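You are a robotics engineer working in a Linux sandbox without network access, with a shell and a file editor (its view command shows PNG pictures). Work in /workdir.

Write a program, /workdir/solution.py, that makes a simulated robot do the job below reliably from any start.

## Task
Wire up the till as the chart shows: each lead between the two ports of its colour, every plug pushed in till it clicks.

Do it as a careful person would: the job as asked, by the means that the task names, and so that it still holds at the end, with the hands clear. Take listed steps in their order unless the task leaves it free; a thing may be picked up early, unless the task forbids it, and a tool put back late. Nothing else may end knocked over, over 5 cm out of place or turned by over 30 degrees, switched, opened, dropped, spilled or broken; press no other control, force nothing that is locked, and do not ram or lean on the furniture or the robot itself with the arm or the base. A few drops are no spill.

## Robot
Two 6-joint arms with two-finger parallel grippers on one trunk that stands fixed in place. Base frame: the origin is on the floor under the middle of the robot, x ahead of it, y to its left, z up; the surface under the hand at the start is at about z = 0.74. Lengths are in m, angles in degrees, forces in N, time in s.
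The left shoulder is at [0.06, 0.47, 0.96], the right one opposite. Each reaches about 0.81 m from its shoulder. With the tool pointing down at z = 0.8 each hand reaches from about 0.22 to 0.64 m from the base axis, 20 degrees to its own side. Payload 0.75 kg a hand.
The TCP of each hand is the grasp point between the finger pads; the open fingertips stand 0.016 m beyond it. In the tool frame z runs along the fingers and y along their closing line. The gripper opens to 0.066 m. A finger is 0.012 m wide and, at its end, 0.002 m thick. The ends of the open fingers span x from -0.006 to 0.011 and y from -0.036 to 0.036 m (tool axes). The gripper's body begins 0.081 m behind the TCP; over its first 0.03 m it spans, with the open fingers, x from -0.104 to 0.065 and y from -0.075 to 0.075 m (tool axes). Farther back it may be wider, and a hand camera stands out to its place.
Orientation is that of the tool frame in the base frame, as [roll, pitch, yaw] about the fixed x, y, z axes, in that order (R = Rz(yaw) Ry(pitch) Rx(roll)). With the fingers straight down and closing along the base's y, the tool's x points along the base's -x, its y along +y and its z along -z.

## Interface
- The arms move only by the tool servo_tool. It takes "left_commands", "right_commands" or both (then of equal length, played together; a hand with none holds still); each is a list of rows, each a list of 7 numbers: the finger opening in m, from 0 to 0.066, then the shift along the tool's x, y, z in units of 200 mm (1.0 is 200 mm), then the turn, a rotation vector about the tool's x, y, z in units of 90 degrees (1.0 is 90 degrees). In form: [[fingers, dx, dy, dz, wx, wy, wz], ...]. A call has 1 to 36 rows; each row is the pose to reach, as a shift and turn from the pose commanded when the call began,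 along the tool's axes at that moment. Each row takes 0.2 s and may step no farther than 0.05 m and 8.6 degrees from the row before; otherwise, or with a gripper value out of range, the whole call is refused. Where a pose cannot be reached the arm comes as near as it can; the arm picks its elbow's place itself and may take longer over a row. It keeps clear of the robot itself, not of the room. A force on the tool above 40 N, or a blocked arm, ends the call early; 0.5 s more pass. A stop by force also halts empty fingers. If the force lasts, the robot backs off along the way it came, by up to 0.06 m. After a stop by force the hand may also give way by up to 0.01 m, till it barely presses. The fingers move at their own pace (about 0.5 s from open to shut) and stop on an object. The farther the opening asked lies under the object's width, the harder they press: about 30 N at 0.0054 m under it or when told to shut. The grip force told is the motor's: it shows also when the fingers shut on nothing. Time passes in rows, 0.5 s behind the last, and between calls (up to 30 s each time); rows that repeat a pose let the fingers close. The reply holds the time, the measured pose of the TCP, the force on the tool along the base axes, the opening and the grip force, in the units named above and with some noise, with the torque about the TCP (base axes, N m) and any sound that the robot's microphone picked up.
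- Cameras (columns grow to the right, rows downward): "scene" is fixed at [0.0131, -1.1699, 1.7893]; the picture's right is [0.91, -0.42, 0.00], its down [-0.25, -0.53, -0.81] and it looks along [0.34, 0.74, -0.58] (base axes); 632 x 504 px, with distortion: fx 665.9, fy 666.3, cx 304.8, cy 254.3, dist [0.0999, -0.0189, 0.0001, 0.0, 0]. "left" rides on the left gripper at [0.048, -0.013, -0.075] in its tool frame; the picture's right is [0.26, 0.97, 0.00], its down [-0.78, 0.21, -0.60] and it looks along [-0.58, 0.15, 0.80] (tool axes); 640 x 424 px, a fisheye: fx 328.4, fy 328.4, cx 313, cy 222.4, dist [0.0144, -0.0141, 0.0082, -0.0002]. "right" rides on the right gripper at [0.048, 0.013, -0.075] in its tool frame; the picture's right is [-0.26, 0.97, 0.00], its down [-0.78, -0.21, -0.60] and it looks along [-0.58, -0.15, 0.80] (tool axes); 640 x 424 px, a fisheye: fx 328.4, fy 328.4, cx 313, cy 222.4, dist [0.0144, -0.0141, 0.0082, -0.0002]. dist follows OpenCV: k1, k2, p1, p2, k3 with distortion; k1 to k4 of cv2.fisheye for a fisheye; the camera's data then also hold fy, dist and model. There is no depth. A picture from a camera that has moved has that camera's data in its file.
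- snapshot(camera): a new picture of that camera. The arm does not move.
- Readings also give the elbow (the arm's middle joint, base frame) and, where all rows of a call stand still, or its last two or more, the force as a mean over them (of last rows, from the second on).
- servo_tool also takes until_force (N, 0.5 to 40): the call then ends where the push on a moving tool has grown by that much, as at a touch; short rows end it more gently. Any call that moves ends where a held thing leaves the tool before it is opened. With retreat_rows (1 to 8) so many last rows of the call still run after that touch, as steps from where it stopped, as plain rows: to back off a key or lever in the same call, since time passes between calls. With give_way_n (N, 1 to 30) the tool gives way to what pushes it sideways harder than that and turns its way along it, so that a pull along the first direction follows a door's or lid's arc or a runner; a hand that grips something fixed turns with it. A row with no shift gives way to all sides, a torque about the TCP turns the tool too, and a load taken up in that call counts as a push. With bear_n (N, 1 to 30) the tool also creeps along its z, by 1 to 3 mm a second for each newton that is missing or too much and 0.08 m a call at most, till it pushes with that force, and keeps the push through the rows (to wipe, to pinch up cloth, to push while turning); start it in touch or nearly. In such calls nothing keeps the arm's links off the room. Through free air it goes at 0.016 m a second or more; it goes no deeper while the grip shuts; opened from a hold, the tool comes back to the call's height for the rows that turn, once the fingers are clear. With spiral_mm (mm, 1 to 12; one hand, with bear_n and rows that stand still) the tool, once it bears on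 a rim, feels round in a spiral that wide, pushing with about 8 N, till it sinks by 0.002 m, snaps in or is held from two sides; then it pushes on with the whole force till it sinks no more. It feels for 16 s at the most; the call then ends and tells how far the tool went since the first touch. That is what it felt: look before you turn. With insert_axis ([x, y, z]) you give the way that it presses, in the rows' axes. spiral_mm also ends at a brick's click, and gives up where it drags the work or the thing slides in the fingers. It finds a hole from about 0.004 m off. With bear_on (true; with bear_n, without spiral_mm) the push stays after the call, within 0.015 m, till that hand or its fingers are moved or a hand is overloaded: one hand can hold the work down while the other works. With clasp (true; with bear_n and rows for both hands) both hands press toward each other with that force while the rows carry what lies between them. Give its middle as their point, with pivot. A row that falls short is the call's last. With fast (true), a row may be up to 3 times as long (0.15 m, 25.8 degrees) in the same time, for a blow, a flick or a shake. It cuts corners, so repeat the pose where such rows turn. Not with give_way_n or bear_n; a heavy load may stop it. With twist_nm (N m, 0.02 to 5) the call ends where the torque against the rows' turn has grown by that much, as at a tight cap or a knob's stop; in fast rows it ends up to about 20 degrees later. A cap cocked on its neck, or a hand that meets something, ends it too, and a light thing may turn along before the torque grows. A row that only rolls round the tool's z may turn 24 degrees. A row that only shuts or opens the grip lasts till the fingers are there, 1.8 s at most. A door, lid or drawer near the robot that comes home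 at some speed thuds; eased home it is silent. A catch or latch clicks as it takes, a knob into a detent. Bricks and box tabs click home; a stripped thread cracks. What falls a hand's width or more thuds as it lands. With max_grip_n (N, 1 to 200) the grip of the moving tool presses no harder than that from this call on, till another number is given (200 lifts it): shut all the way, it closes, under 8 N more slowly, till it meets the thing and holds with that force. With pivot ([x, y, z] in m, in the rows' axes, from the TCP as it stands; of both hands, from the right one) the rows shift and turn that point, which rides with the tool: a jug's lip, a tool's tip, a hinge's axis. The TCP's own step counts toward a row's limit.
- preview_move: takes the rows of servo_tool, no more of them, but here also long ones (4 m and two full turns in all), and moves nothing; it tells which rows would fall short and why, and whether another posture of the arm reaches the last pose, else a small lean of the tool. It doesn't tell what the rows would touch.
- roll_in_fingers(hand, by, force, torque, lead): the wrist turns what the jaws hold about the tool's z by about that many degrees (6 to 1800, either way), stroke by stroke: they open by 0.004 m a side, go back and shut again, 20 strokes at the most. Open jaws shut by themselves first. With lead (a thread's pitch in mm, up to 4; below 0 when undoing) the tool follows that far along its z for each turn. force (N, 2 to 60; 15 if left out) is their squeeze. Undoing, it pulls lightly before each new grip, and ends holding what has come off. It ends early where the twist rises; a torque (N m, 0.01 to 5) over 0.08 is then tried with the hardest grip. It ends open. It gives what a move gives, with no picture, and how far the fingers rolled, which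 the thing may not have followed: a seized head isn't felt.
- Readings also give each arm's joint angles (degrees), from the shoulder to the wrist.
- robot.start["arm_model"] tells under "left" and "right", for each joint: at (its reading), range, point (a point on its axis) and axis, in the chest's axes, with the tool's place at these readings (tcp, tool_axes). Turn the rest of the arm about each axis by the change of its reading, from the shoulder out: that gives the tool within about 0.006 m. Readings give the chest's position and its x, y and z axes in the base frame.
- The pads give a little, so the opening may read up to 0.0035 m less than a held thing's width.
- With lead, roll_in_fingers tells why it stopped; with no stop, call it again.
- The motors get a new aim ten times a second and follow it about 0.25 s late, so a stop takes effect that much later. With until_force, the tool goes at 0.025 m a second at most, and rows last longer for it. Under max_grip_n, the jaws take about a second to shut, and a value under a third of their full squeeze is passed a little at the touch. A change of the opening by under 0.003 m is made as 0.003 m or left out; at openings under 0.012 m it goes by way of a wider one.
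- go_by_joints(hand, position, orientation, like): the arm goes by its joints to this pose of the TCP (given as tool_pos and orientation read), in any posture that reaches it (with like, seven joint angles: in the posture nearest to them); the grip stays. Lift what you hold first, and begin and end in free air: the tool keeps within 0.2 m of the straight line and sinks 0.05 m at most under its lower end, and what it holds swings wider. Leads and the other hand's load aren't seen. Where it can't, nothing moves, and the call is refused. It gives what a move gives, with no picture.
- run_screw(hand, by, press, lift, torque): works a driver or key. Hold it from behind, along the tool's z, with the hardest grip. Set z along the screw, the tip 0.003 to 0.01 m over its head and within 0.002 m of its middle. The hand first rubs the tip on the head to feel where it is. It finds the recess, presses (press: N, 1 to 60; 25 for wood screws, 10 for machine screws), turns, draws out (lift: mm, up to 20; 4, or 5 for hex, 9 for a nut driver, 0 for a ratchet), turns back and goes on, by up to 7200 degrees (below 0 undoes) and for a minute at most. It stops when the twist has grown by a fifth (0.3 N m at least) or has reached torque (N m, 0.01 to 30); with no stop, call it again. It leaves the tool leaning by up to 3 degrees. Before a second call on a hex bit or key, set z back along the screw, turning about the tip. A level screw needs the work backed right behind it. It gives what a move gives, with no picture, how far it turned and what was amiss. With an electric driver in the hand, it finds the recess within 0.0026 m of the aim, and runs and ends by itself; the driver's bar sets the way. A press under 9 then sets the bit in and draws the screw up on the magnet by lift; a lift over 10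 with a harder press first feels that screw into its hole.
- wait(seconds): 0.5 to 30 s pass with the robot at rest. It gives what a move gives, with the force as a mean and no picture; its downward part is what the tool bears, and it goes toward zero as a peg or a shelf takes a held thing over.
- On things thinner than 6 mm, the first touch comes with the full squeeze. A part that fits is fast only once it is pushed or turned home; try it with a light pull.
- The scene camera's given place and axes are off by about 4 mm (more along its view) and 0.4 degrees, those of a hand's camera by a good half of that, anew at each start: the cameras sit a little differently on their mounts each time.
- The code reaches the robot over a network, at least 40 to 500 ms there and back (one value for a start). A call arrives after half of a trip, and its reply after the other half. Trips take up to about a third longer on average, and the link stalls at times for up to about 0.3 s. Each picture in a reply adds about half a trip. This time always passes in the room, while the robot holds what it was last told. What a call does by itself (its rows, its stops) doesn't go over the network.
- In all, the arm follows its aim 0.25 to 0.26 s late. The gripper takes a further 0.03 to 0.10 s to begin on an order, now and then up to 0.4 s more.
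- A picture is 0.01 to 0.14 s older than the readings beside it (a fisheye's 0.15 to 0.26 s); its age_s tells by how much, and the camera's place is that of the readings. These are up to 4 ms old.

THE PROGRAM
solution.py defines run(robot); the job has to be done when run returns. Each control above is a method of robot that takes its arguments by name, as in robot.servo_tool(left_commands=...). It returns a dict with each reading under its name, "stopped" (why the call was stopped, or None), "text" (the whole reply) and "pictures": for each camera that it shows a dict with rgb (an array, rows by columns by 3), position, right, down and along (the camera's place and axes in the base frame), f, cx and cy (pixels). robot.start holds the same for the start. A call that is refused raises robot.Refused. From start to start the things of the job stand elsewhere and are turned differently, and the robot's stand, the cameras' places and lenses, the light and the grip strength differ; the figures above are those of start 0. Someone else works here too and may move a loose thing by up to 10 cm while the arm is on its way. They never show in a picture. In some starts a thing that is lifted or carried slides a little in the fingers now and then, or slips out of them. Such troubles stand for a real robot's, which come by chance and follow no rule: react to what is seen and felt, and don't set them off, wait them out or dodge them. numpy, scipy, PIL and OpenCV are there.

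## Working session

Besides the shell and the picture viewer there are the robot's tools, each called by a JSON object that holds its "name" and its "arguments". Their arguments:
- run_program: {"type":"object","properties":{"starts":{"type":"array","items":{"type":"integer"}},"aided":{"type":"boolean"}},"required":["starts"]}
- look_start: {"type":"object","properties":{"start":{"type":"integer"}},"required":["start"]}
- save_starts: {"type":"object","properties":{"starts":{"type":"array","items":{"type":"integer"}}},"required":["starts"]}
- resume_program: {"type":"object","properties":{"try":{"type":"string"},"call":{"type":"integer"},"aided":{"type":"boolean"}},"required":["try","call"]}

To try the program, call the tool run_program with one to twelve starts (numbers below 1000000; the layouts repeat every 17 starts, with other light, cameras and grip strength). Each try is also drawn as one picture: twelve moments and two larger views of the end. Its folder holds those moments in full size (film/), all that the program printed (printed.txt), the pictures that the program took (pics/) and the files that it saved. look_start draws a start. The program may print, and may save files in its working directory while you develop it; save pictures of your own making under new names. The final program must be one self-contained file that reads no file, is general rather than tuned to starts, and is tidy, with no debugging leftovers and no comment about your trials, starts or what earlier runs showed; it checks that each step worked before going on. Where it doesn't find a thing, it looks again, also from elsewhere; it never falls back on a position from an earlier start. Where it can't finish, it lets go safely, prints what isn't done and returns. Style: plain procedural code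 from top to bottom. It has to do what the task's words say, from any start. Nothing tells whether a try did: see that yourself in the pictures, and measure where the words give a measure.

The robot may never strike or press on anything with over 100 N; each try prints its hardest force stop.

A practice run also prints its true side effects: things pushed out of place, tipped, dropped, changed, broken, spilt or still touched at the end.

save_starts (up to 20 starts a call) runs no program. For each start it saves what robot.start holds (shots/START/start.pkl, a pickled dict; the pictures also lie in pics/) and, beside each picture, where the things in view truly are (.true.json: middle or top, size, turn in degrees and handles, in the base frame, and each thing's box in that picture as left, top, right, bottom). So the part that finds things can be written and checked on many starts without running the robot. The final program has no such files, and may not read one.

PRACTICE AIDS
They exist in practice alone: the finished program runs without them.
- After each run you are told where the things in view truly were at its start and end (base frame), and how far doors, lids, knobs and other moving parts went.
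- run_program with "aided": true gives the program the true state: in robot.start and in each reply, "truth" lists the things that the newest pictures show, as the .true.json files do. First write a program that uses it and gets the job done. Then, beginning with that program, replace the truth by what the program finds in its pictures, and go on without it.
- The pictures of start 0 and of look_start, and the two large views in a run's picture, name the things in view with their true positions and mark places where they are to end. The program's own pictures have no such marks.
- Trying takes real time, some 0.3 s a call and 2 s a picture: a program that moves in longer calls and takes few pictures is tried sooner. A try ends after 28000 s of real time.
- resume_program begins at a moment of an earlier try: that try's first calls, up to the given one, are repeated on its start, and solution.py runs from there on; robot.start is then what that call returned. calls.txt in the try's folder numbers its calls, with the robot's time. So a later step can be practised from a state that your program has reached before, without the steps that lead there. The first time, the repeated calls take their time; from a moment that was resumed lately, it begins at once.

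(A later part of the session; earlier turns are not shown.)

{"name": "run_program", "arguments": {"starts": [2,10,14,7,9,11,12,13,15,16], "aided": true}}

```text
start 2: the program ran to its end; ended at 1583 s after 750 calls; force stops 1, the hardest at 40 N; side effects: none; picture: runs/045_start2/film.png
truly, at the start (base frame, m): yellow lead middle [0.303, 0.096, 0.743]; yellow plug middle [0.338, -0.047, 0.746], turned -157.0 degrees; yellow plug middle [0.382, -0.028, 0.746], turned -157.0 degrees; red lead middle [0.325, 0.211, 0.744]; red plug middle [0.223, 0.107, 0.747], turned 145.0 degrees; red plug middle [0.263, 0.079, 0.748], turned 142.0 degrees; blue lead middle [0.324, -0.272, 0.745]; blue plug middle [0.211, -0.171, 0.747], turned 42.0 degrees; blue plug middle [0.248, -0.16, 0.749], turned 156.0 degrees; green lead middle [0.28, -0.256, 0.743]; green plug middle [0.346, -0.127, 0.746], turned -37.0 degrees; green plug middle [0.393, -0.163, 0.746], turned -39.0 degrees; till computer middle [0.54, -0.14, 0.868], turned -90.0 degrees; receipt printer middle [0.512, 0.083, 0.807], turned -95.0 degrees; cash drawer middle [0.544, 0.341, 0.785], turned -79.0 degrees; counter scale middle [0.503, -0.384, 0.788], turned -92.0 degrees
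truly, at the end (base frame, m): yellow lead middle [0.29, 0.099, 0.758]; yellow plug middle [0.399, 0.105, 0.785], turned -79.0 degrees; yellow plug middle [0.408, 0.226, 0.785], turned -76.0 degrees; red lead middle [0.295, 0.075, 0.756]; red plug middle [0.404, 0.056, 0.784], turned -83.0 degrees; blue lead middle [0.269, 0.013, 0.762]; blue plug middle [0.411, 0.007, 0.784], turned -86.0 degrees; blue plug middle [0.316, -0.124, 0.749], turned 77.0 degrees; green lead middle [0.269, -0.252, 0.76]; green plug middle [0.424, -0.21, 0.785], turned -90.0 degrees; green plug middle [0.389, -0.325, 0.784], turned -93.0 degrees; counter scale middle [0.503, -0.384, 0.788], turned -92.0 degrees; cash drawer middle [0.544, 0.341, 0.785], turned -79.0 degrees
]', 'blue SIDE [352.  -47.4 748.4] [82.   0.8 41.6]']
[695] t=1470.2 pick blue SIDE [352.  -47.4 748.4] [82.   0.8 41.6] right t0 l0 a-4 s14 -> None 3.5
[697]    sight -> blue SIDE [350.4 -46.8 749.5] [90.1  0.3 44.5] rim 0.080 [([0.411, 0.007, 0.784], -86.0, 92), ([0.358, -0.047, 0.75], 133.0, 90)]
[699]    sight -> blue SIDE [351.2 -45.8 747.3] [88.5 -2.8 44.7] rim 0.068 [([0.411, 0.007, 0.784], -86.0, 92), ([0.358, -0.047, 0.75], 133.0, 90)]
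[707]    caught_cord -> False
[707]    check_load -> True [1.7 0.5 7.1] tilt -0.7 side True firm False w 0.012
[707]    pick -> [1.7 0.5 7.1] tilt -0.7 side True firm True w 0.012
[707] t=1489.6 lay_down [1.7 0.5 7.1] tilt -0.7 side True firm True w 0.012
[714]    lay_down -> ['red [160.7  -2.7 748.2] [   1.2    0.7 -120. ]', 'blue SIDE [308.9 -32.  749. ] [84.9  1.3 13.2]']
[714] t=1503.5 pick blue SIDE [308.9 -32.  749. ] [84.9  1.3 13.2] left t0 l0 a-4 s14 -> None 3.5
[717]    sight -> blue SIDE [308.  -29.3 749.9] [92.2  1.4 13.4] rim 0.084 [([0.411, 0.007, 0.784], -86.0, 92), ([0.315, -0.029, 0.749], 103.0, 90)]
[719]    sight -> blue SIDE [308.4 -28.8 749. ] [86.9 -0.2 12.4] rim 0.061 [([0.411, 0.007, 0.784], -86.0, 92), ([0.315, -0.029, 0.749], 103.0, 90)]
[725]    caught_cord -> False
[725]    check_load -> True [-1.7  0.1  8.5] tilt 1.6 side True firm False w 0.0118
[725]    pick -> [-1.7  0.1  8.5] tilt 1.6 side True firm True w 0.0118
[725] t=1528.3 lay_down [-1.7  0.1  8.5] tilt 1.6 side True firm True w 0.0118
[732]    lay_down -> ['red [160.7  -2.7 748.2] [   1.2    0.7 -120. ]', 'blue SIDE [289.7 -88.  749.2] [86.8  0.6 -0.5]']
[732] t=1541.9 pick blue SIDE [289.7 -88.  749.2] [86.8  0.6 -0.5] left t10 l-10 a-4 s14 -> None 4.6
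[734]    sight -> blue SIDE [288.5 -87.4 750.2] [87.8  0.4  0.5] rim 0.079 [([0.411, 0.007, 0.784], -86.0, 92), ([0.296, -0.087, 0.749], 90.0, 90)]
[736]    sight -> blue SIDE [289.5 -87.7 749.4] [83.  -1.  -0.2] rim 0.082 [([0.411, 0.007, 0.784], -86.0, 92), ([0.296, -0.087, 0.749], 90.0, 90)]
[742]    caught_cord -> False
[742]    check_load -> True [-0.6 -0.1 11. ] tilt 11.5 side True firm False w 0.0118
[742]    pick -> [-0.6 -0.1 11. ] tilt 11.5 side True firm True w 0.0118
[742] t=1562.0 lay_down [-0.6 -0.1 11. ] tilt 11.5 side True firm True w 0.0118
[749]    lay_down -> ['red [160.7  -2.7 748.2] [   1.2    0.7 -120. ]', 'blue SIDE [ 309.2 -124.5  749.4] [ 86.6   0.1 -12.8]']
Not done: the blue port of the till has no plug.
Not done: the red port of the till has no plug.

start 10: the program ran to its end; ended at 1656 s after 725 calls; force stops 0; side effects: none; picture: runs/045_start10/film.png
truly, at the start (base frame, m): yellow lead middle [0.491, 0.022, 0.743]; yellow plug middle [0.399, -0.093, 0.746], turned 151.0 degrees; yellow plug middle [0.441, -0.116, 0.746], turned 151.0 degrees; red lead middle [0.383, 0.089, 0.743]; red plug middle [0.287, -0.019, 0.746], turned 148.0 degrees; red plug middle [0.327, -0.044, 0.746], turned 148.0 degrees; blue lead middle [0.24, -0.425, 0.743]; blue plug middle [0.275, -0.283, 0.746], turned -28.0 degrees; blue plug middle [0.32, -0.305, 0.746], turned -23.0 degrees; green lead middle [0.239, -0.331, 0.756]; green plug middle [0.276, -0.189, 0.75], turned -31.0 degrees; green plug middle [0.34, -0.23, 0.75], turned -40.0 degrees; till computer middle [0.59, -0.29, 0.868], turned -90.0 degrees; receipt printer middle [0.606, -0.07, 0.807], turned -93.0 degrees; cash drawer middle [0.62, 0.208, 0.785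], turned -77.0 degrees
truly, at the end (base frame, m): yellow lead middle [0.459, 0.074, 0.761]; yellow plug middle [0.464, 0.111, 0.786], turned -80.0 degrees; yellow plug middle [0.504, -0.017, 0.785], turned -91.0 degrees; red lead middle [0.454, -0.167, 0.778]; red plug middle [0.474, -0.29, 0.785], turned -89.0 degrees; red plug middle [0.501, -0.066, 0.784], turned 87.0 degrees; blue lead middle [0.392, -0.244, 0.764]; blue plug middle [0.498, -0.117, 0.785], turned -91.0 degrees; blue plug middle [0.474, -0.221, 0.785], turned -86.0 degrees; green lead middle [0.35, -0.404, 0.757]; green plug middle [0.474, -0.36, 0.785], turned -89.0 degrees; green plug middle [0.489, -0.492, 0.784], turned -100.0 degrees; counter scale middle [0.599, -0.562, 0.788], turned -97.0 degrees; till computer middle [0.59, -0.29, 0.868], turned -90.0 degrees; cash drawer middle [0.607, 0.217, 0.785], turned -82.0 degrees
did not shut on the green lead alone.
[613] t=1429.7 tug green
[621]    caught_cord -> True
Trying again: the fingers did not shut on the green lead alone.
[626] t=1453.0 tug green
[634]    caught_cord -> True
Trying again: the fingers did not shut on the green lead alone.
[639] t=1476.8 tug green
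[649]    caught_cord -> True
Trying again: the fingers did not shut on the green lead alone.
[654] t=1502.4 pick green [ 425.9 -260.5  746.2] [ 0.4 10.  -6.7] right t30 l0 a3 s8 -> till 2.2
[656]    sight -> green [ 423.6 -262.   746.6] [ 0.6  7.9 -7.1] rim 0.078 [([0.414, -0.269, 0.749], -99.0, 78), ([0.489, -0.492, 0.784], -99.0, 92)]
[659]    sight -> green [ 421.3 -261.   748.9] [-1.4  8.9 -8.9] rim 0.070 [([0.414, -0.269, 0.749], -99.0, 78), ([0.489, -0.492, 0.784], -99.0, 92)]
[665]    caught_cord -> False
[665]    check_load -> True [12.2  0.5 20.5] tilt -0.3 side False firm False w 0.0213
[665]    pick -> [12.2  0.5 20.5] tilt -0.3 side False firm True w 0.0213
[665] t=1524.2 lay_down [12.2  0.5 20.5] tilt -0.3 side False firm True w 0.0213
[672]    lay_down -> ['green [ 421.1 -288.2  747.9] [ -0.3   3.9 -21.7]']
[672] t=1539.0 pick green [ 421.1 -288.2  747.9] [ -0.3   3.9 -21.7] right t20 l0 a-4 s14 -> till 0.1
[674]    sight -> green [ 422.9 -289.5  746.2] [  0.4   5.1 -20.9] rim 0.088 [([0.414, -0.295, 0.749], -113.0, 80), ([0.489, -0.492, 0.784], -99.0, 92)]
[676]    sight -> green [ 422.1 -288.8  747.8] [  0.5   7.4 -21.2] rim 0.085 [([0.414, -0.295, 0.749], -113.0, 80), ([0.489, -0.492, 0.784], -99.0, 92)]
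[682]    caught_cord -> False
[682]    check_load -> True [ 1.1 -0.2 11.6] tilt 27.8 side False firm False w 0.0199
[682]    pick -> [ 1.1 -0.2 11.6] tilt 27.8 side False firm True w 0.0199
[682] t=1553.5 plug_in right till green room 2
[685]    check_load -> True [ 1.3 -0.1 10.9] tilt 28.7 side False firm True w 0.0199
[685]    check_port -> True [ 499.8 -350.5  786. ] [0.  0.  2.2] tip [-43.2   0.9   6.9]
[687]    check_load -> True [ 1.3 -0.1 10.9] tilt 28.5 side False firm True w 0.0199
[687]    check_port -> True [ 499.2 -350.3  786.3] [0.  0.  2.5] tip [-23.8  -1.6   2.4]
[697]    TOUCH till green right 0.4,-0.4,0.1(2.3) => False
   [700] !! stopped=None heard=snap []
[700]    PRESS till green right 3.8(3.0) 6.4(5.0) 8.7(5.0) [ 8.7 -0.7 -0.6] [-4. -4. -0.] 7 => True
          TRUE depth 8.5 y -1.0 z 0.785 plug yaw 1.0 tilt 90 dev [0.59, -0.29] 0.0
[706]    plug_in -> True
[724]    inspect -> [True, True, True, True, True, True, True, True]

start 14: the program ran to its end; ended at 1292 s after 505 calls; force stops 0; side effects: none; picture: runs/045_start14/film.png
truly, at the start (base frame, m): yellow lead middle [0.348, 0.24, 0.743]; yellow plug middle [0.339, 0.093, 0.746], turned -174.0 degrees; yellow plug middle [0.386, 0.098, 0.746], turned -174.0 degrees; red lead middle [0.221, 0.228, 0.743]; red plug middle [0.188, 0.086, 0.746], turned 176.0 degrees; red plug middle [0.236, 0.083, 0.746], turned 176.0 degrees; blue lead middle [0.29, -0.191, 0.743]; blue plug middle [0.227, -0.061, 0.746], turned 16.0 degrees; blue plug middle [0.273, -0.047, 0.746], turned 16.0 degrees; green lead middle [0.361, -0.183, 0.743]; green plug middle [0.324, -0.043, 0.746], turned 5.0 degrees; green plug middle [0.371, -0.039, 0.746], turned 5.0 degrees;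 receipt printer middle [0.525, 0.084, 0.807], turned -90.0 degrees; till computer middle [0.547, -0.145, 0.868], turned -91.0 degrees; cash drawer middle [0.622, 0.329, 0.785], turned -83.0 degrees; counter scale middle [0.519, -0.426, 0.788], turned -101.0 degrees
truly, at the end (base frame, m): yellow lead middle [0.314, 0.201, 0.76]; yellow plug middle [0.423, 0.134, 0.785], turned -89.0 degrees; yellow plug middle [0.477, 0.226, 0.785], turned -83.0 degrees; red lead middle [0.333, -0.039, 0.765]; red plug middle [0.431, -0.143, 0.784], turned -91.0 degrees; red plug middle [0.422, 0.083, 0.785], turned -86.0 degrees; blue lead middle [0.293, -0.024, 0.752]; blue plug middle [0.422, 0.034, 0.785], turned -89.0 degrees; blue plug middle [0.432, -0.073, 0.784], turned -92.0 degrees; green lead middle [0.286, -0.267, 0.759]; green plug middle [0.431, -0.214, 0.784], turned -89.0 degrees; green plug middle [0.416, -0.349, 0.784], turned -104.0 degrees; counter scale middle [0.52, -0.426, 0.788], turned -101.0 degrees; cash drawer middle [0.622, 0.329, 0.785], turned -83.0 degrees
in: the red plug is not where it was.
[413] t=1069.6 search red
[416] t=1081.9 tug red
[425]    caught_cord -> False
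[425] t=1099.7 lay_down [-17.7   0.   18.4] tilt 15.4 side False firm False w 0.0017
[432]    lay_down -> ['red [322.6 -47.9 746.7] [ 13.3  -2.5 -32.1]']
[432]    tug -> ['red [322.6 -47.9 746.7] [ 13.3  -2.5 -32.1]']
Trying again: the red lead had to be moved first.
[432] t=1112.0 pick red [322.6 -47.9 746.7] [ 13.3  -2.5 -32.1] right t20 l0 a-9 s14 -> till 1.0
[435]    sight -> red [318.7 -46.8 752.7] [ 30.1   6.  -27. ] rim 0.075 [([0.311, -0.045, 0.75], -120.0, 85), ([0.422, 0.084, 0.784], -89.0, 92)]
[437]    sight -> red [318.3 -46.3 753.9] [ 19.5   7.1 -26.9] rim 0.053 [([0.311, -0.045, 0.75], -120.0, 85), ([0.422, 0.084, 0.784], -89.0, 92)]
[443]    caught_cord -> False
[443]    check_load -> True [-6.2  1.6  4.7] tilt 31.1 side False firm False w 0.0165
[443]    pick -> [-6.2  1.6  4.7] tilt 31.1 side False firm False w 0.0165
[443] t=1137.4 lay_down [-6.2  1.6  4.7] tilt 31.1 side False firm False w 0.0165
[450]    lay_down -> ['red [ 360.9 -103.3  744.7] [ 11.3   4.9 -23.4]']
[450] t=1151.3 pick red [ 360.9 -103.3  744.7] [ 11.3   4.9 -23.4] right t25 l0 a-4 s14 -> till 0.0
[452]    sight -> red [ 351.3 -101.9  753.1] [ 22.8  12.8 -19.1] rim 0.069 [([0.343, -0.1, 0.752], -114.0, 78), ([0.422, 0.084, 0.784], -88.0, 92)]
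[454]    sight -> red [ 352.  -102.3  752.2] [ 23.5  12.4 -19.1] rim 0.062 [([0.343, -0.1, 0.752], -114.0, 78), ([0.422, 0.084, 0.784], -88.0, 92)]
[460]    caught_cord -> False
[460]    check_load -> True [-3.5 -0.2  3.9] tilt 34.1 side False firm False w 0.0116
[460]    pick -> [-3.5 -0.2  3.9] tilt 34.1 side False firm True w 0.0116
[460] t=1166.7 plug_in right till red room 24
[463]    check_load -> True [-3.7 -0.2  3.9] tilt 33.2 side False firm True w 0.0116
[463]    check_port -> True [ 455.3 -147.   785.8] [ 0.   0.  -0.9] tip [-41.    1.7   5.7]
[465]    check_load -> True [-3.5 -0.1  3.5] tilt 32.9 side False firm True w 0.0116
[465]    check_port -> True [ 456.7 -147.3  785.8] [ 0.   0.  -0.7] tip [-28.4  -0.4   2.1]
[475]    TOUCH till red right -0.3,0.1,0.3(2.2) => False
   [480] !! stopped=None heard=snap []
[480]    PRESS till red right 3.3(3.0) 6.3(5.0) 9.0(5.0) 11.9(5.0) 14.7(5.0) [14.7  0.2  0.1] [-1. -6.  0.] 7 => True
          TRUE depth 9.0 y -1.0 z 0.783 plug yaw -1.0 tilt 95 dev [0.547, -0.145] -1.0
[486]    plug_in -> True
[504]    inspect -> [True, True, True, True, True, True, True, True]

start 7: the program ran to its end; ended at 1029 s after 389 calls; force stops 0; side effects: none; picture: runs/045_start7/film.png
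truly, at the start (base frame, m): yellow lead middle [0.348, 0.148, 0.743]; yellow plug middle [0.341, 0.002, 0.746], turned -173.0 degrees; yellow plug middle [0.389, 0.007, 0.746], turned -173.0 degrees; red lead middle [0.239, 0.197, 0.743]; red plug middle [0.235, 0.052, 0.746], turned -172.0 degrees; red plug middle [0.283, 0.059, 0.746], turned -172.0 degrees; blue lead middle [0.252, -0.198, 0.743]; blue plug middle [0.239, -0.054, 0.746], turned -4.0 degrees; blue plug middle [0.287, -0.057, 0.746], turned -4.0 degrees; green lead middle [0.364, -0.21, 0.743]; green plug middle [0.341, -0.067, 0.746], turned 0.0 degrees; green plug middle [0.389, -0.067, 0.746], turned 0.0 degrees; till computer middle [0.592, -0.145, 0.868], turned -87.0 degrees; receipt printer middle [0.555, 0.078, 0.807], turned -90.0 degrees; counter scale middle [0.584, -0.413, 0.788], turned -93.0 degrees; cash drawer middle [0.631, 0.317, 0.785], turned -88.0 degrees
truly, at the end (base frame, m): yellow lead middle [0.325, 0.19, 0.76]; yellow plug middle [0.451, 0.128, 0.785], turned -90.0 degrees; yellow plug middle [0.479, 0.225, 0.785], turned -87.0 degrees; red lead middle [0.336, -0.038, 0.762]; red plug middle [0.476, -0.15, 0.786], turned -87.0 degrees; red plug middle [0.45, 0.078, 0.785], turned -90.0 degrees; blue lead middle [0.324, -0.042, 0.757]; blue plug middle [0.449, 0.027, 0.784], turned -88.0 degrees; blue plug middle [0.473, -0.08, 0.784], turned -89.0 degrees; green lead middle [0.356, -0.312, 0.761]; green plug middle [0.479, -0.221, 0.785], turned -84.0 degrees; green plug middle [0.471, -0.352, 0.785], turned -92.0 degrees; counter scale middle [0.584, -0.413, 0.788], turned -93.0 degrees; cash drawer middle [0.631, 0.317, 0.785], turned -88.0 degrees
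=> False
   [302] !! stopped=None heard=snap []
[302]    PRESS printer blue right 3.0(3.0) 5.3(5.0) 7.9(5.0) 10.2(5.0) [10.2  0.1 -2.6] [-13. -39.  -5.] 20 => True
          TRUE depth 7.5 y 1.0 z 0.783 plug yaw -1.0 tilt 95 dev [0.556, 0.078] 0.0
[308]    plug_in -> True
[308] t=828.9 pick red [233.6  48.6 746. ] [  1.1   1.2 -83.3] left t0 l-20 a-22 s8 -> None 6.5
Trying again: the red plug is not where it was.
[311] t=844.3 search red
[315] t=855.0 pick red [229.9  24.5 746.1] [ -1.7   1.3 -69.4] left t-10 l-20 a-4 s8 -> None 5.4
[317]    sight -> red [228.5  23.9 745.8] [ -1.7   1.1 -69. ] rim 0.088 [([0.231, 0.027, 0.746], -157.0, 90), ([0.45, 0.079, 0.785], -91.0, 91)]
[319]    sight -> red [228.3  24.2 745.5] [  0.6  -0.4 -68.3] rim 0.085 [([0.231, 0.027, 0.746], -157.0, 90), ([0.45, 0.079, 0.785], -91.0, 91)]
[325]    caught_cord -> False
[325]    check_load -> True [ 0.1 -0.8 13.3] tilt -11.7 side False firm False w 0.0118
[325]    pick -> [ 0.1 -0.8 13.3] tilt -11.7 side False firm True w 0.0118
[325] t=872.4 lay_down [ 0.1 -0.8 13.3] tilt -11.7 side False firm True w 0.0118
[332]    lay_down -> ['red [325.7  39.  747.4] [ 2.3 -0.8 18.7]']
[332] t=888.9 pick red [325.7  39.  747.4] [ 2.3 -0.8 18.7] right t25 l0 a-4 s14 -> till 0.0
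[335]    sight -> red [327.   39.4 745.9] [ 1.5 -0.8 18.2] rim 0.074 [([0.327, 0.043, 0.747], -70.0, 90), ([0.45, 0.079, 0.785], -91.0, 91)]
[337]    sight -> red [326.7  39.  746.3] [-0.  -1.  18.3] rim 0.070 [([0.327, 0.043, 0.747], -70.0, 90), ([0.45, 0.079, 0.785], -91.0, 91)]
[343]    caught_cord -> False
[343]    check_load -> True [-0.4  0.5 13.9] tilt 23.8 side False firm False w 0.0118
[343]    pick -> [-0.4  0.5 13.9] tilt 23.8 side False firm True w 0.0118
[343] t=913.8 plug_in right till red room 21
[346]    check_load -> True [-0.7  0.3 14.3] tilt 22.8 side False firm True w 0.0118
[346]    check_port -> True [ 487.7 -156.4  786. ] [0.  0.  2.7] tip [-41.5  -1.1   5.8]
[348]    check_load -> True [-0.8  0.2 14.8] tilt 22.5 side False firm True w 0.0118
[348]    check_port -> True [ 488.4 -156.2  785.8] [0.  0.  2.2] tip [-25.6   1.2   2.3]
[361]    TOUCH till red right 3.3,-0.6,-0.5(1.7) => False
   [364] !! stopped=None heard=snap []
[364]    PRESS till red right 7.1(3.0) 9.7(5.0) 11.5(5.0) [11.5 -0.6 -1. ] [-2. -6.  3.] 8 => True
          TRUE depth 8.9 y 1.1 z 0.786 plug yaw 3.0 tilt 88 dev [0.592, -0.145] 3.0
[370]    plug_in -> True
[388]    inspect -> [True, True, True, True, True, True, True, True]

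start 9: the program ran to its end; ended at 964 s after 400 calls; force stops 0; side effects: none; picture: runs/045_start9/film.png
truly, at the start (base frame, m): yellow lead middle [0.433, 0.14, 0.743]; yellow plug middle [0.352, 0.024, 0.746], turned 148.0 degrees; yellow plug middle [0.393, -0.002, 0.746], turned 148.0 degrees; red lead middle [0.352, 0.27, 0.743]; red plug middle [0.275, 0.147, 0.746], turned 157.0 degrees; red plug middle [0.32, 0.129, 0.746], turned 157.0 degrees; blue lead middle [0.24, -0.208, 0.743]; blue plug middle [0.231, -0.063, 0.746], turned -6.0 degrees; blue plug middle [0.279, -0.068, 0.746], turned -6.0 degrees; green lead middle [0.372, -0.312, 0.743]; green plug middle [0.386, -0.168, 0.746], turned -15.0 degrees; green plug middle [0.432, -0.181, 0.746], turned -15.0 degrees; receipt printer middle [0.58, 0.09, 0.807], turned -90.0 degrees; till computer middle [0.596, -0.135, 0.868], turned -87.0 degrees
truly, at the end (base frame, m): yellow lead middle [0.412, 0.269, 0.757]; yellow plug middle [0.479, 0.142, 0.785], turned -93.0 degrees; yellow plug middle [0.479, 0.24, 0.785], turned -85.0 degrees; red lead middle [0.35, -0.025, 0.759]; red plug middle [0.479, -0.143, 0.784], turned -86.0 degrees; red plug middle [0.476, 0.091, 0.784], turned -90.0 degrees; blue lead middle [0.347, -0.03, 0.76]; blue plug middle [0.476, -0.072, 0.785], turned -88.0 degrees; blue plug middle [0.476, 0.041, 0.785], turned -89.0 degrees; green lead middle [0.354, -0.285, 0.759]; green plug middle [0.484, -0.213, 0.784], turned -83.0 degrees; green plug middle [0.5, -0.333, 0.784], turned -96.0 degrees; counter scale middle [0.61, -0.4, 0.788], turned -96.0 degrees; cash drawer middle [0.63, 0.334, 0.785], turned -87.0 degrees
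[([0.242, 0.1, 0.746], 166.0, 90), ([0.476, 0.091, 0.784], -89.0, 92)]
[321]    caught_cord -> False
[321]    check_load -> True [ 0.3  1.  13.2] tilt 17.1 side False firm False w 0.0118
[321]    pick -> [ 0.3  1.  13.2] tilt 17.1 side False firm True w 0.0118
[321] t=793.6 lay_down [ 0.3  1.  13.2] tilt 17.1 side False firm True w 0.0118
[329]    lay_down -> ['red [351.3 -12.2 748.6] [ -1.4   0.9 -31.2]']
[329] t=812.6 pick red [351.3 -12.2 748.6] [ -1.4   0.9 -31.2] left t10 l0 a-22 s14 -> None 4.9
[331]    sight -> red [353.5 -12.  747. ] [ -0.3  -1.1 -31.8] rim 0.068 [([0.356, -0.008, 0.746], -121.0, 90), ([0.476, 0.091, 0.784], -90.0, 92)]
[333]    sight -> red [353.4 -11.9 746.8] [ -0.2  -1.3 -31.8] rim 0.062 [([0.356, -0.008, 0.746], -121.0, 90), ([0.476, 0.091, 0.784], -90.0, 92)]
[339]    caught_cord -> False
[339]    check_load -> False [-16.6  -0.   17. ] tilt 13.9 side False firm False w 0.0067
[339]    pick -> [-16.6  -0.   17. ] tilt 13.9 side False firm False w 0.0067
[339] t=830.0 lay_down [-16.6  -0.   17. ] tilt 13.9 side False firm False w 0.0067
[346]    lay_down -> ['red [ 333.3 -121.8  746.8] [  0.1   0.  -60.8]']
[346] t=843.0 pick red [ 333.3 -121.8  746.8] [  0.1   0.  -60.8] right t25 l0 a-4 s14 -> till 0.0
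[349]    sight -> red [ 333.3 -121.1  747.5] [ -1.1   0.  -61.1] rim 0.073 [([0.337, -0.117, 0.746], -150.0, 90), ([0.476, 0.091, 0.784], -90.0, 92)]
[351]    sight -> red [ 333.2 -121.8  746.8] [ -1.2  -0.7 -61.1] rim 0.070 [([0.337, -0.117, 0.746], -150.0, 90), ([0.476, 0.091, 0.784], -90.0, 92)]
[357]    caught_cord -> False
[357]    check_load -> True [-1.5 -0.3 13.2] tilt 24.3 side False firm False w 0.0118
[357]    pick -> [-1.5 -0.3 13.2] tilt 24.3 side False firm True w 0.0118
[357] t=867.0 plug_in right till red room 21
[360]    check_load -> True [-1.3 -0.2 12.6] tilt 23.9 side False firm True w 0.0118
[360]    check_port -> True [ 491.6 -146.2  786. ] [0.  0.  3.5] tip [-44.1  -1.3   5. ]
[362]    check_load -> True [-1.3 -0.2 12.6] tilt 24.1 side False firm True w 0.0118
[362]    check_port -> True [ 492.3 -146.   785.9] [0.  0.  3.4] tip [-26.9  -0.3   1.9]
[373]    TOUCH till red right 1.1,0.1,-0.6(1.9) => False
   [375] !! stopped=None heard=snap []
[375]    PRESS till red right 5.1(3.0) 8.4(5.0) [ 8.4 -0.4 -0.8] [-2. -6.  1.] 8 => True
          TRUE depth 7.7 y -1.9 z 0.784 plug yaw 4.0 tilt 92 dev [0.596, -0.135] 3.0
[381]    plug_in -> True
[399]    inspect -> [True, True, True, True, True, True, True, True]

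start 11: the program ran to its end; ended at 893 s after 396 calls; force stops 0; side effects: none; picture: runs/045_start11/film.png
truly, at the start (base frame, m): yellow lead middle [0.489, 0.236, 0.743]; yellow plug middle [0.429, 0.107, 0.746], turned 155.0 degrees; yellow plug middle [0.472, 0.087, 0.746], turned 155.0 degrees; red lead middle [0.362, 0.315, 0.743]; red plug middle [0.284, 0.193, 0.746], turned 157.0 degrees; red plug middle [0.328, 0.174, 0.746], turned 157.0 degrees; blue lead middle [0.321, -0.252, 0.745]; blue plug middle [0.296, -0.099, 0.746], turned 2.0 degrees; blue plug middle [0.331, -0.121, 0.746], turned 7.0 degrees; green lead middle [0.356, -0.258, 0.743]; green plug middle [0.398, -0.113, 0.746], turned -22.0 degrees; green plug middle [0.436, -0.145, 0.746], turned -16.0 degrees; till computer middle [0.602, -0.087, 0.868], turned -90.0 degrees; receipt printer middle [0.63, 0.14, 0.807], turned -90.0 degrees; counter scale middle [0.621, -0.34, 0.788], turned -84.0 degrees; cash drawer middle [0.655, 0.403, 0.785], turned -75.0 degrees
truly, at the end (base frame, m): yellow lead middle [0.393, 0.224, 0.757]; yellow plug middle [0.527, 0.279, 0.785], turned -74.0 degrees; yellow plug middle [0.526, 0.191, 0.785], turned -91.0 degrees; red lead middle [0.393, 0.073, 0.78]; red plug middle [0.486, -0.085, 0.785], turned -94.0 degrees; red plug middle [0.524, 0.14, 0.784], turned -90.0 degrees; blue lead middle [0.417, -0.048, 0.766]; blue plug middle [0.524, 0.089, 0.785], turned -87.0 degrees; blue plug middle [0.486, -0.018, 0.785], turned -86.0 degrees; green lead middle [0.397, -0.154, 0.761]; green plug middle [0.485, -0.155, 0.785], turned -93.0 degrees; green plug middle [0.499, -0.295, 0.785], turned -89.0 degrees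; counter scale middle [0.621, -0.34, 0.788], turned -84.0 degrees; cash drawer middle [0.655, 0.403, 0.785], turned -75.0 degrees
  -0.9 -75. ] rim 0.075 [([0.364, -0.091, 0.746], -165.0, 90), ([0.524, 0.14, 0.785], -90.0, 90)]
[303]    sight -> red [365.4 -89.8 747.9] [ -3.   -0.5 -75.3] rim 0.070 [([0.364, -0.091, 0.746], -165.0, 90), ([0.524, 0.14, 0.785], -90.0, 90)]
[311]    caught_cord -> False
[311]    check_load -> True [ 0.2 -1.  10.5] tilt 25.4 side False firm False w 0.0119
[311]    pick -> [ 0.2 -1.  10.5] tilt 25.4 side False firm True w 0.0119
[311] t=711.5 plug_in right till red room 20
[314]    check_load -> True [-0.5 -1.3 11.6] tilt 23.6 side False firm True w 0.0119
[314]    check_port -> True [503.9 -83.7 786. ] [0.  0.  0.6] tip [-39.1   1.7   5.4]
[316]    check_load -> True [ 0.1 -1.1 11. ] tilt 22.1 side False firm True w 0.0119
[316]    check_port -> True [504.5 -83.9 785.8] [0.  0.  1.1] tip [-27.   -1.1   1.9]
[327]    TOUCH till red right 0.5,0.3,-0.0(2.0) => False
   [330] !! stopped=None heard=snap []
[330]    PRESS till red right 4.2(3.0) 7.4(5.0) 9.9(5.0) [ 9.9  0.5 -0.4] [ 3. -4. -2.] 14 => True
          TRUE depth 9.0 y 1.0 z 0.784 plug yaw 0.0 tilt 92 dev [0.602, -0.087] 0.0
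[336]    plug_in -> True
[336] t=765.4 search blue
[341] t=781.5 pick blue [306.3  11.8 746.2] [-3.   0.4 62.8] left t20 l0 a-9 s14 -> printer 0.5
[343]    sight -> blue [304.9  13.1 746.2] [ 2.4 -2.7 63.6] rim 0.059 [([0.304, 0.01, 0.746], -27.0, 90), ([0.486, -0.018, 0.784], -86.0, 92)]
[345]    sight -> blue [304.8  13.1 746. ] [ 2.  -0.1 63.5] rim 0.058 [([0.304, 0.01, 0.746], -27.0, 90), ([0.486, -0.018, 0.784], -86.0, 92)]
[351]    caught_cord -> False
[351]    check_load -> True [-1.2  1.3 16. ] tilt 23.0 side False firm False w 0.0158
[351]    pick -> [-1.2  1.3 16. ] tilt 23.0 side False firm True w 0.0158
[351] t=796.3 plug_in left printer blue room 16
[354]    check_load -> True [-1.9  1.2 15.9] tilt 17.6 side False firm True w 0.0158
[354]    check_port -> True [541.2  93.4 785.7] [ 0.   0.  -0.6] tip [-43.3  -0.7   7.2]
[356]    check_load -> True [-1.9  1.2 16.1] tilt 16.7 side False firm True w 0.0158
[356]    check_port -> True [540.8  93.2 785.7] [ 0.   0.  -0.4] tip [-25.   -1.7   2.8]
[369]    TOUCH printer blue left 2.4,-0.7,-0.0(3.5) => False
   [372] !! stopped=None heard=snap []
[372]    PRESS printer blue left 6.4(3.0) 8.1(5.0) 11.1(5.0) [11.1  0.1 -1.3] [-13.  18.  -4.] 9 => True
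          TRUE depth 7.5 y -0.0 z 0.785 plug yaw 0.0 tilt 89 dev [0.63, 0.14] 0.0
[378]    plug_in -> True
[395]    inspect -> [True, True, True, True, True, True, True, True]

start 12: the program ran to its end; ended at 842 s after 354 calls; force stops 0; side effects: none; picture: runs/045_start12/film.png
truly, at the start (base frame, m): yellow lead middle [0.36, 0.163, 0.743]; yellow plug middle [0.4, 0.021, 0.746], turned -155.0 degrees; yellow plug middle [0.443, 0.042, 0.746], turned -155.0 degrees; red lead middle [0.322, 0.052, 0.743]; red plug middle [0.332, -0.092, 0.746], turned -167.0 degrees; red plug middle [0.378, -0.081, 0.746], turned -167.0 degrees; blue lead middle [0.337, -0.368, 0.743]; blue plug middle [0.328, -0.223, 0.746], turned -6.0 degrees; blue plug middle [0.376, -0.228, 0.746], turned -6.0 degrees; green lead middle [0.416, -0.216, 0.743]; green plug middle [0.44, -0.07, 0.746], turned -32.0 degrees; green plug middle [0.481, -0.095, 0.746], turned -32.0 degrees; receipt printer middle [0.615, 0.041, 0.807], turned -93.0 degrees; cash drawer middle [0.695, 0.271, 0.785], turned -90.0 degrees
truly, at the end (base frame, m): yellow lead middle [0.386, 0.153, 0.76]; yellow plug middle [0.516, 0.095, 0.785], turned -93.0 degrees; yellow plug middle [0.538, 0.187, 0.785], turned -90.0 degrees; red lead middle [0.387, -0.071, 0.759]; red plug middle [0.52, -0.188, 0.785], turned -95.0 degrees; red plug middle [0.512, 0.044, 0.784], turned -91.0 degrees; blue lead middle [0.378, -0.064, 0.761]; blue plug middle [0.51, -0.006, 0.784], turned -90.0 degrees; blue plug middle [0.525, -0.118, 0.785], turned -93.0 degrees; green lead middle [0.372, -0.329, 0.759]; green plug middle [0.515, -0.258, 0.784], turned -93.0 degrees; green plug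 middle [0.504, -0.393, 0.785], turned -99.0 degrees; counter scale middle [0.613, -0.462, 0.788], turned -97.0 degrees
 0.746], -6.0, 90)]
[267]    caught_cord -> False
[267]    check_load -> True [ 1.  -0.6 14.6] tilt 35.0 side False firm False w 0.0161
[267]    pick -> [ 1.  -0.6 14.6] tilt 35.0 side False firm True w 0.0161
[267] t=617.2 plug_in right printer blue room 4
[271]    check_load -> True [ 0.7 -0.8 15.3] tilt 34.3 side False firm True w 0.0161
[271]    check_port -> True [524.9  -5.9 785.5] [ 0.   0.  -2.8] tip [-41.4   0.3   4.3]
[273]    check_load -> True [-0.2 -1.1 15.8] tilt 29.7 side False firm True w 0.0161
[273]    check_port -> True [525.6  -5.8 785.6] [ 0.   0.  -2.4] tip [-25.6   1.6   4.1]
[283]    TOUCH printer blue right 1.6,-0.1,-0.5(1.6) => False
   [288] !! stopped=None heard=snap []
[288]    PRESS printer blue right 4.5(3.0) 7.2(5.0) 10.4(5.0) 13.8(5.0) 16.9(5.0) [16.9 -1.7 -0.2] [ -6. -18.  -1.] 6 => True
          TRUE depth 8.2 y 0.3 z 0.783 plug yaw -2.0 tilt 95 dev [0.618, 0.041] -2.0
[294]    plug_in -> True
[294] t=691.3 pick blue [ 329.7 -244.6  741.8] [  0.3  16.7 -93.8] right t25 l0 a-4 s14 -> till 0.0
Trying again: the blue plug is not where it was.
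[296] t=697.0 pick blue [ 417.3 -222.3  746.1] [ -9.8  -0.9 -37. ] right t25 l0 a-4 s14 -> till 0.0
[298]    sight -> blue [ 418.1 -221.7  746.1] [ -0.9  -1.8 -35.9] rim 0.081 [([0.51, -0.005, 0.784], -92.0, 94), ([0.415, -0.219, 0.746], -126.0, 90)]
[300]    sight -> blue [ 418.  -221.9  745.9] [ -2.1  -2.4 -36.3] rim 0.077 [([0.51, -0.005, 0.784], -92.0, 94), ([0.415, -0.219, 0.746], -126.0, 90)]
[308]    caught_cord -> False
[308]    check_load -> True [ 0.1 -0.7 14.1] tilt 23.5 side False firm False w 0.0161
[308]    pick -> [ 0.1 -0.7 14.1] tilt 23.5 side False firm True w 0.0161
[308] t=713.7 plug_in right till blue room 19
[311]    check_load -> True [ 0.2 -0.7 14. ] tilt 23.2 side False firm True w 0.0161
[311]    check_port -> True [ 542.1 -121.1  785.8] [ 0.   0.  -3.5] tip [-44.    1.1   4.4]
[313]    check_load -> True [ 0.4 -0.6 13.6] tilt 23.6 side False firm True w 0.0161
[313]    check_port -> True [ 542.6 -121.3  785.7] [ 0.   0.  -3.1] tip [-26.6   0.5   2.2]
[322]    TOUCH till blue right -0.1,-0.0,0.2(1.6) => False
   [329] !! stopped=None heard=snap []
[329]    PRESS till blue right 2.4(3.0) 4.1(5.0) 4.6(5.0) 5.2(6.3) 5.5(6.3) 7.6(7.7) 9.7(7.2) [ 9.7  0.  -1. ] [ -2. -10.   0.] 8 => True
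          TRUE depth 9.3 y 0.1 z 0.785 plug yaw -4.0 tilt 90 dev [0.635, -0.196] -4.0
[335]    plug_in -> True
[353]    inspect -> [True, True, True, True, True, True, True, True]

start 13: the program ran to its end; ended at 1836 s after 894 calls; force stops 0; side effects: none; picture: runs/045_start13/film.png
truly, at the start (base frame, m): yellow lead middle [0.381, 0.166, 0.745]; yellow plug middle [0.427, 0.032, 0.747], turned -150.0 degrees; yellow plug middle [0.478, 0.049, 0.746], turned -147.0 degrees; red lead middle [0.385, 0.061, 0.743]; red plug middle [0.328, -0.08, 0.746], turned 163.0 degrees; red plug middle [0.384, -0.076, 0.746], turned 167.0 degrees; blue lead middle [0.397, -0.316, 0.743]; blue plug middle [0.312, -0.2, 0.746], turned 20.0 degrees; blue plug middle [0.356, -0.177, 0.746], turned 26.0 degrees; green lead middle [0.358, -0.351, 0.744]; green plug middle [0.428, -0.22, 0.747], turned -27.0 degrees; green plug middle [0.456, -0.253, 0.747], turned -41.0 degrees; till computer middle [0.631, -0.183, 0.868], turned -89.0 degrees; receipt printer middle [0.635, 0.039, 0.807], turned -89.0 degrees
truly, at the end (base frame, m): yellow lead middle [0.44, 0.068, 0.764]; yellow plug middle [0.546, 0.086, 0.785], turned -89.0 degrees; yellow plug middle [0.5, 0.191, 0.785], turned -90.0 degrees; red lead middle [0.451, -0.041, 0.764]; red plug middle [0.515, -0.184, 0.784], turned -91.0 degrees; red plug middle [0.548, 0.035, 0.785], turned -86.0 degrees; blue lead middle [0.415, -0.123, 0.758]; blue plug middle [0.55, -0.015, 0.784], turned -86.0 degrees; blue plug middle [0.514, -0.117, 0.784], turned -85.0 degrees; green lead middle [0.385, -0.272, 0.759]; green plug middle [0.516, -0.253, 0.784], turned -94.0 degrees; green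 plug middle [0.509, -0.385, 0.785], turned -105.0 degrees; counter scale middle [0.609, -0.467, 0.788], turned -104.0 degrees
 right t45 l-20 a-9 s8 -> printer 2.9
[811]    sight -> blue [386.7  39.6 746.6] [ 0.7  2.  51.7] rim 0.048 [([0.382, 0.038, 0.747], -37.0, 88), ([0.514, -0.117, 0.785], -85.0, 91)]
Trying again: the blue plug is not where it was.
[815] t=1647.2 search blue
[819] t=1656.9 pick blue [386.8  40.2 745.9] [-0.3 -0.1 52.7] right t35 l10 a3 s14 -> printer 3.4
[821]    sight -> blue [386.6  40.1 746.5] [-0.4  0.3 52.2] rim 0.072 [([0.382, 0.038, 0.747], -37.0, 88), ([0.514, -0.117, 0.785], -85.0, 91)]
[823]    sight -> blue [386.   39.5 747.4] [ 0.1  1.2 52.4] rim 0.070 [([0.382, 0.038, 0.747], -37.0, 88), ([0.514, -0.117, 0.785], -85.0, 91)]
[829]    caught_cord -> True
Trying again: the fingers did not shut on the blue lead alone.
[834] t=1681.1 tug blue
[843]    caught_cord -> False
[843] t=1698.0 lay_down [-16.9  -0.   17.4] tilt 15.4 side False firm False w 0.002
[851]    lay_down -> ['blue [361.3  34.9 746.5] [ 0.5  1.  46. ]']
[851]    tug -> ['blue [361.3  34.9 746.5] [ 0.5  1.  46. ]']
Trying again: the blue lead had to be moved first.
[851] t=1710.2 pick blue [361.3  34.9 746.5] [ 0.5  1.  46. ] right t35 l0 a-4 s14 -> printer 1.4
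[853]    sight -> blue [361.2  35.2 746.7] [ 0.   0.6 46. ] rim 0.069 [([0.357, 0.034, 0.747], -44.0, 88), ([0.514, -0.117, 0.785], -85.0, 91)]
[855]    sight -> blue [361.2  34.8 747.1] [-0.7  1.4 45.5] rim 0.064 [([0.357, 0.034, 0.747], -44.0, 88), ([0.514, -0.117, 0.785], -85.0, 91)]
[862]    caught_cord -> False
[862]    check_load -> True [ 1.2 -0.4 13.4] tilt 36.3 side False firm False w 0.016
[862]    pick -> [ 1.2 -0.4 13.4] tilt 36.3 side False firm True w 0.016
[862] t=1725.2 plug_in right printer blue room 1
[865]    check_load -> True [ 0.9 -0.9 14.3] tilt 36.8 side False firm True w 0.016
[865]    MOVED printer blue [558.8 -11.8 785.5] [0.  0.  1.1] -> [565.1 -13.5 785.6] [-0.  -0.   1.6]
[865]    check_port -> True [565.1 -13.5 785.6] [0.  0.  1.6] tip [-46.8   2.1   4.7]
[867]    check_load -> True [ 0.8 -0.8 13.9] tilt 35.3 side False firm True w 0.016
[867]    check_port -> True [566.2 -13.6 785.4] [0.  0.  2.1] tip [-29.1  -0.1   4.1]
[877]    TOUCH printer blue right 1.2,0.6,1.3(1.8) => False
   [887] !! stopped=None heard=snap []
[887]    PRESS printer blue right 3.3(3.0) 5.4(5.0) 6.5(5.0) 7.2(5.0) 8.6(5.0) 10.1(5.0) 12.7(5.0) 15.0(5.0) 18.0(5.0) 20.7(5.0) [20.7 -1.3  0.4] [-10. -19.  -2.] 7 => True
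          TRUE depth 7.7 y -0.5 z 0.784 plug yaw 4.0 tilt 93 dev [0.654, 0.041] 3.0
[893]    plug_in -> True

start 15: the program ran to its end; ended at 163 s after 45 calls; force stops 0; side effects: none; picture: runs/045_start15/film.png
truly, at the start (base frame, m): yellow lead middle [0.449, 0.211, 0.743]; yellow plug middle [0.455, 0.065, 0.746], turned -168.0 degrees; yellow plug middle [0.502, 0.074, 0.746], turned -168.0 degrees; red lead middle [0.276, 0.165, 0.743]; red plug middle [0.269, 0.021, 0.746], turned -173.0 degrees; red plug middle [0.317, 0.026, 0.746], turned -173.0 degrees; blue lead middle [0.271, -0.295, 0.743]; blue plug middle [0.27, -0.151, 0.746], turned -9.0 degrees; blue plug middle [0.317, -0.158, 0.746], turned -9.0 degrees; green lead middle [0.397, -0.228, 0.743]; green plug middle [0.448, -0.093, 0.746], turned -30.0 degrees; green plug middle [0.49, -0.117, 0.746], turned -30.0 degrees; receipt printer middle [0.63, 0.04, 0.807], turned -90.0 degrees; till computer middle [0.683, -0.187, 0.868], turned -87.0 degrees
truly, at the end (base frame, m): yellow lead middle [0.449, 0.211, 0.743]; yellow plug middle [0.455, 0.065, 0.746], turned -168.0 degrees; yellow plug middle [0.502, 0.074, 0.746], turned -168.0 degrees; red lead middle [0.276, 0.165, 0.743]; red plug middle [0.269, 0.021, 0.746], turned -173.0 degrees; red plug middle [0.317, 0.026, 0.746], turned -173.0 degrees; blue lead middle [0.271, -0.295, 0.743]; blue plug middle [0.27, -0.151, 0.746], turned -9.0 degrees; blue plug middle [0.317, -0.158, 0.746], turned -9.0 degrees; green lead middle [0.397, -0.228, 0.743]; green plug middle [0.448, -0.093, 0.746], turned -30.0 degrees; green plug middle [0.49, -0.117, 0.746], turned -30.0 degrees
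Giving up: the eight ports were not all found.
Not done: the yellow port of the cash drawer has no plug.
Not done: the yellow port of the printer has no plug.
Not done: the red port of the printer has no plug.
Not done: the blue port of the printer has no plug.
Not done: the blue port of the till has no plug.
Not done: the red port of the till has no plug.
Not done: the green port of the till has no plug.
Not done: the green port of the scale has no plug.

start 16: the program ran to its end; ended at 2011 s after 900 calls; force stops 0; side effects: none; picture: runs/045_start16/film.png
truly, at the start (base frame, m): yellow lead middle [0.497, 0.332, 0.743]; yellow plug middle [0.452, 0.193, 0.746], turned 171.0 degrees; yellow plug middle [0.499, 0.185, 0.746], turned 171.0 degrees; red lead middle [0.375, 0.198, 0.743]; red plug middle [0.309, 0.068, 0.746], turned 163.0 degrees; red plug middle [0.355, 0.054, 0.746], turned 163.0 degrees; blue lead middle [0.286, -0.168, 0.743]; blue plug middle [0.32, -0.027, 0.746], turned -23.0 degrees; blue plug middle [0.364, -0.046, 0.746], turned -23.0 degrees; green lead middle [0.457, -0.207, 0.743]; green plug middle [0.425, -0.066, 0.746], turned 3.0 degrees; green plug middle [0.473, -0.063, 0.746], turned 3.0 degrees; till computer middle [0.61, -0.089, 0.868], turned -92.0 degrees; receipt printer middle [0.632, 0.141, 0.807], turned -87.0 degrees; cash drawer middle [0.653, 0.378, 0.785], turned -86.0 degrees; counter scale middle [0.618, -0.345, 0.788], turned -91.0 degrees
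truly, at the end (base frame, m): yellow lead middle [0.484, 0.297, 0.754]; yellow plug middle [0.535, 0.179, 0.785], turned -76.0 degrees; yellow plug middle [0.503, 0.261, 0.786], turned -79.0 degrees; red lead middle [0.411, 0.035, 0.761]; red plug middle [0.544, 0.13, 0.785], turned -78.0 degrees; red plug middle [0.494, -0.085, 0.785], turned -92.0 degrees; blue lead middle [0.343, -0.015, 0.75]; blue plug middle [0.408, 0.137, 0.748], turned -34.0 degrees; blue plug middle [0.495, -0.017, 0.784], turned -87.0 degrees; green lead middle [0.369, -0.234, 0.759]; green plug middle [0.502, -0.287, 0.784], turned -94.0 degrees; green plug middle [0.491, -0.157, 0.784], turned -87.0 degrees; receipt printer middle [0.647, 0.151, 0.807], turned -79.0 degrees; till computer middle [0.61, -0.089, 0.868], turned -92.0 degrees; cash drawer middle [0.646, 0.368, 0.785], turned -82.0 degrees; counter scale middle [0.618, -0.345, 0.788], turned -91.0 degrees
 139.  746. ] [ 0.6 -0.8 58.4]']
[877] t=1977.2 pick blue [371.1 139.  746. ] [ 0.6 -0.8 58.4] left t15 l0 a-4 s14 -> None 3.5
[879]    sight -> blue [371.  139.  745.9] [ 0.4 -0.4 58.4] rim 0.087 [([0.369, 0.137, 0.747], -32.0, 89), ([0.495, -0.017, 0.784], -87.0, 93)]
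[881]    sight -> blue [370.6 139.4 745.5] [ 1.1 -1.8 58.5] rim 0.084 [([0.369, 0.137, 0.747], -32.0, 89), ([0.495, -0.017, 0.784], -87.0, 93)]
[887]    caught_cord -> False
[887]    check_load -> True [-1.9  1.  14.7] tilt 12.7 side False firm False w 0.0159
[887]    pick -> [-1.9  1.  14.7] tilt 12.7 side False firm True w 0.0159
[887] t=1990.0 lay_down [-1.9  1.  14.7] tilt 12.7 side False firm True w 0.0159
[894]    lay_down -> ['blue [410.2 138.9 746.7] [ 1.9  0.4 56. ]']
[894] t=2001.8 pick blue [410.2 138.9 746.7] [ 1.9  0.4 56. ] left t15 l0 a-4 s14 -> None 3.5
[896]    sight -> blue [410.5 139.4 746.2] [ 0.2  1.  55.9] rim 0.086 [([0.408, 0.137, 0.748], -34.0, 86), ([0.495, -0.017, 0.784], -87.0, 93)]
[898]    sight -> blue [410.2 139.5 746.7] [ 1.4  1.7 56. ] rim 0.083 [([0.408, 0.137, 0.748], -34.0, 86), ([0.495, -0.017, 0.784], -87.0, 93)]
Traceback (most recent call last):
  File "solution.py", line 1562, in run
    try: main(Rec(robot))
         ~~~~^^^^^^^^^^^^
  File "solution.py", line 1651, in main
    def main(robot): job(robot)
                     ~~~^^^^^^^
  File "solution.py", line 1528, in job
    wire_up(robot)
    ~~~~~~~^^^^^^^
  File "solution.py", line 1516, in wire_up
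    pick(robot, plug, grip)
    ~~~~^^^^^^^^^^^^^^^^^^^
  File "solution.py", line 1589, in g
    r=f(*a,**k)
  File "solution.py", line 1287, in pick
    view = lift(robot, plug, grip, (0.003, 2 * BODY[colour][1] + 0.005))
  File "solution.py", line 1247, in lift
    set_down(robot, hand, pose)
    ~~~~~~~~^^^^^^^^^^^^^^^^^^^
  File "solution.py", line 696, in set_down
    nudge(robot, hand, pose)
    ~~~~~^^^^^^^^^^^^^^^^^^^
  File "solution.py", line 678, in nudge
    step_aim(robot, hand, step + 0.7 * back * arm["way"] * (LAG[1] - LAG[0]))
    ~~~~~~~~^^^^^^^^^^^^^^^^^^^^^^^^^^^^^^^^^^^^^^^^^^^^^^^^^^^^^^^^^^^^^^^^^
  File "solution.py", line 669, in step_aim
    send(robot, hand, [pose_for(hand, joints_for(hand, ARM[hand]["aim"]) + step)] * rows)
    ~~~~^^^^^^^^^^^^^^^^^^^^^^^^^^^^^^^^^^^^^^^^^^^^^^^^^^^^^^^^^^^^^^^^^^^^^^^^^^^^^^^^^
  File "solution.py", line 1646, in send
    if len(LOG)>CAP: raise SystemError('budget')
                     ^^^^^^^^^^^^^^^^^^^^^^^^^^^
SystemError: budget
```

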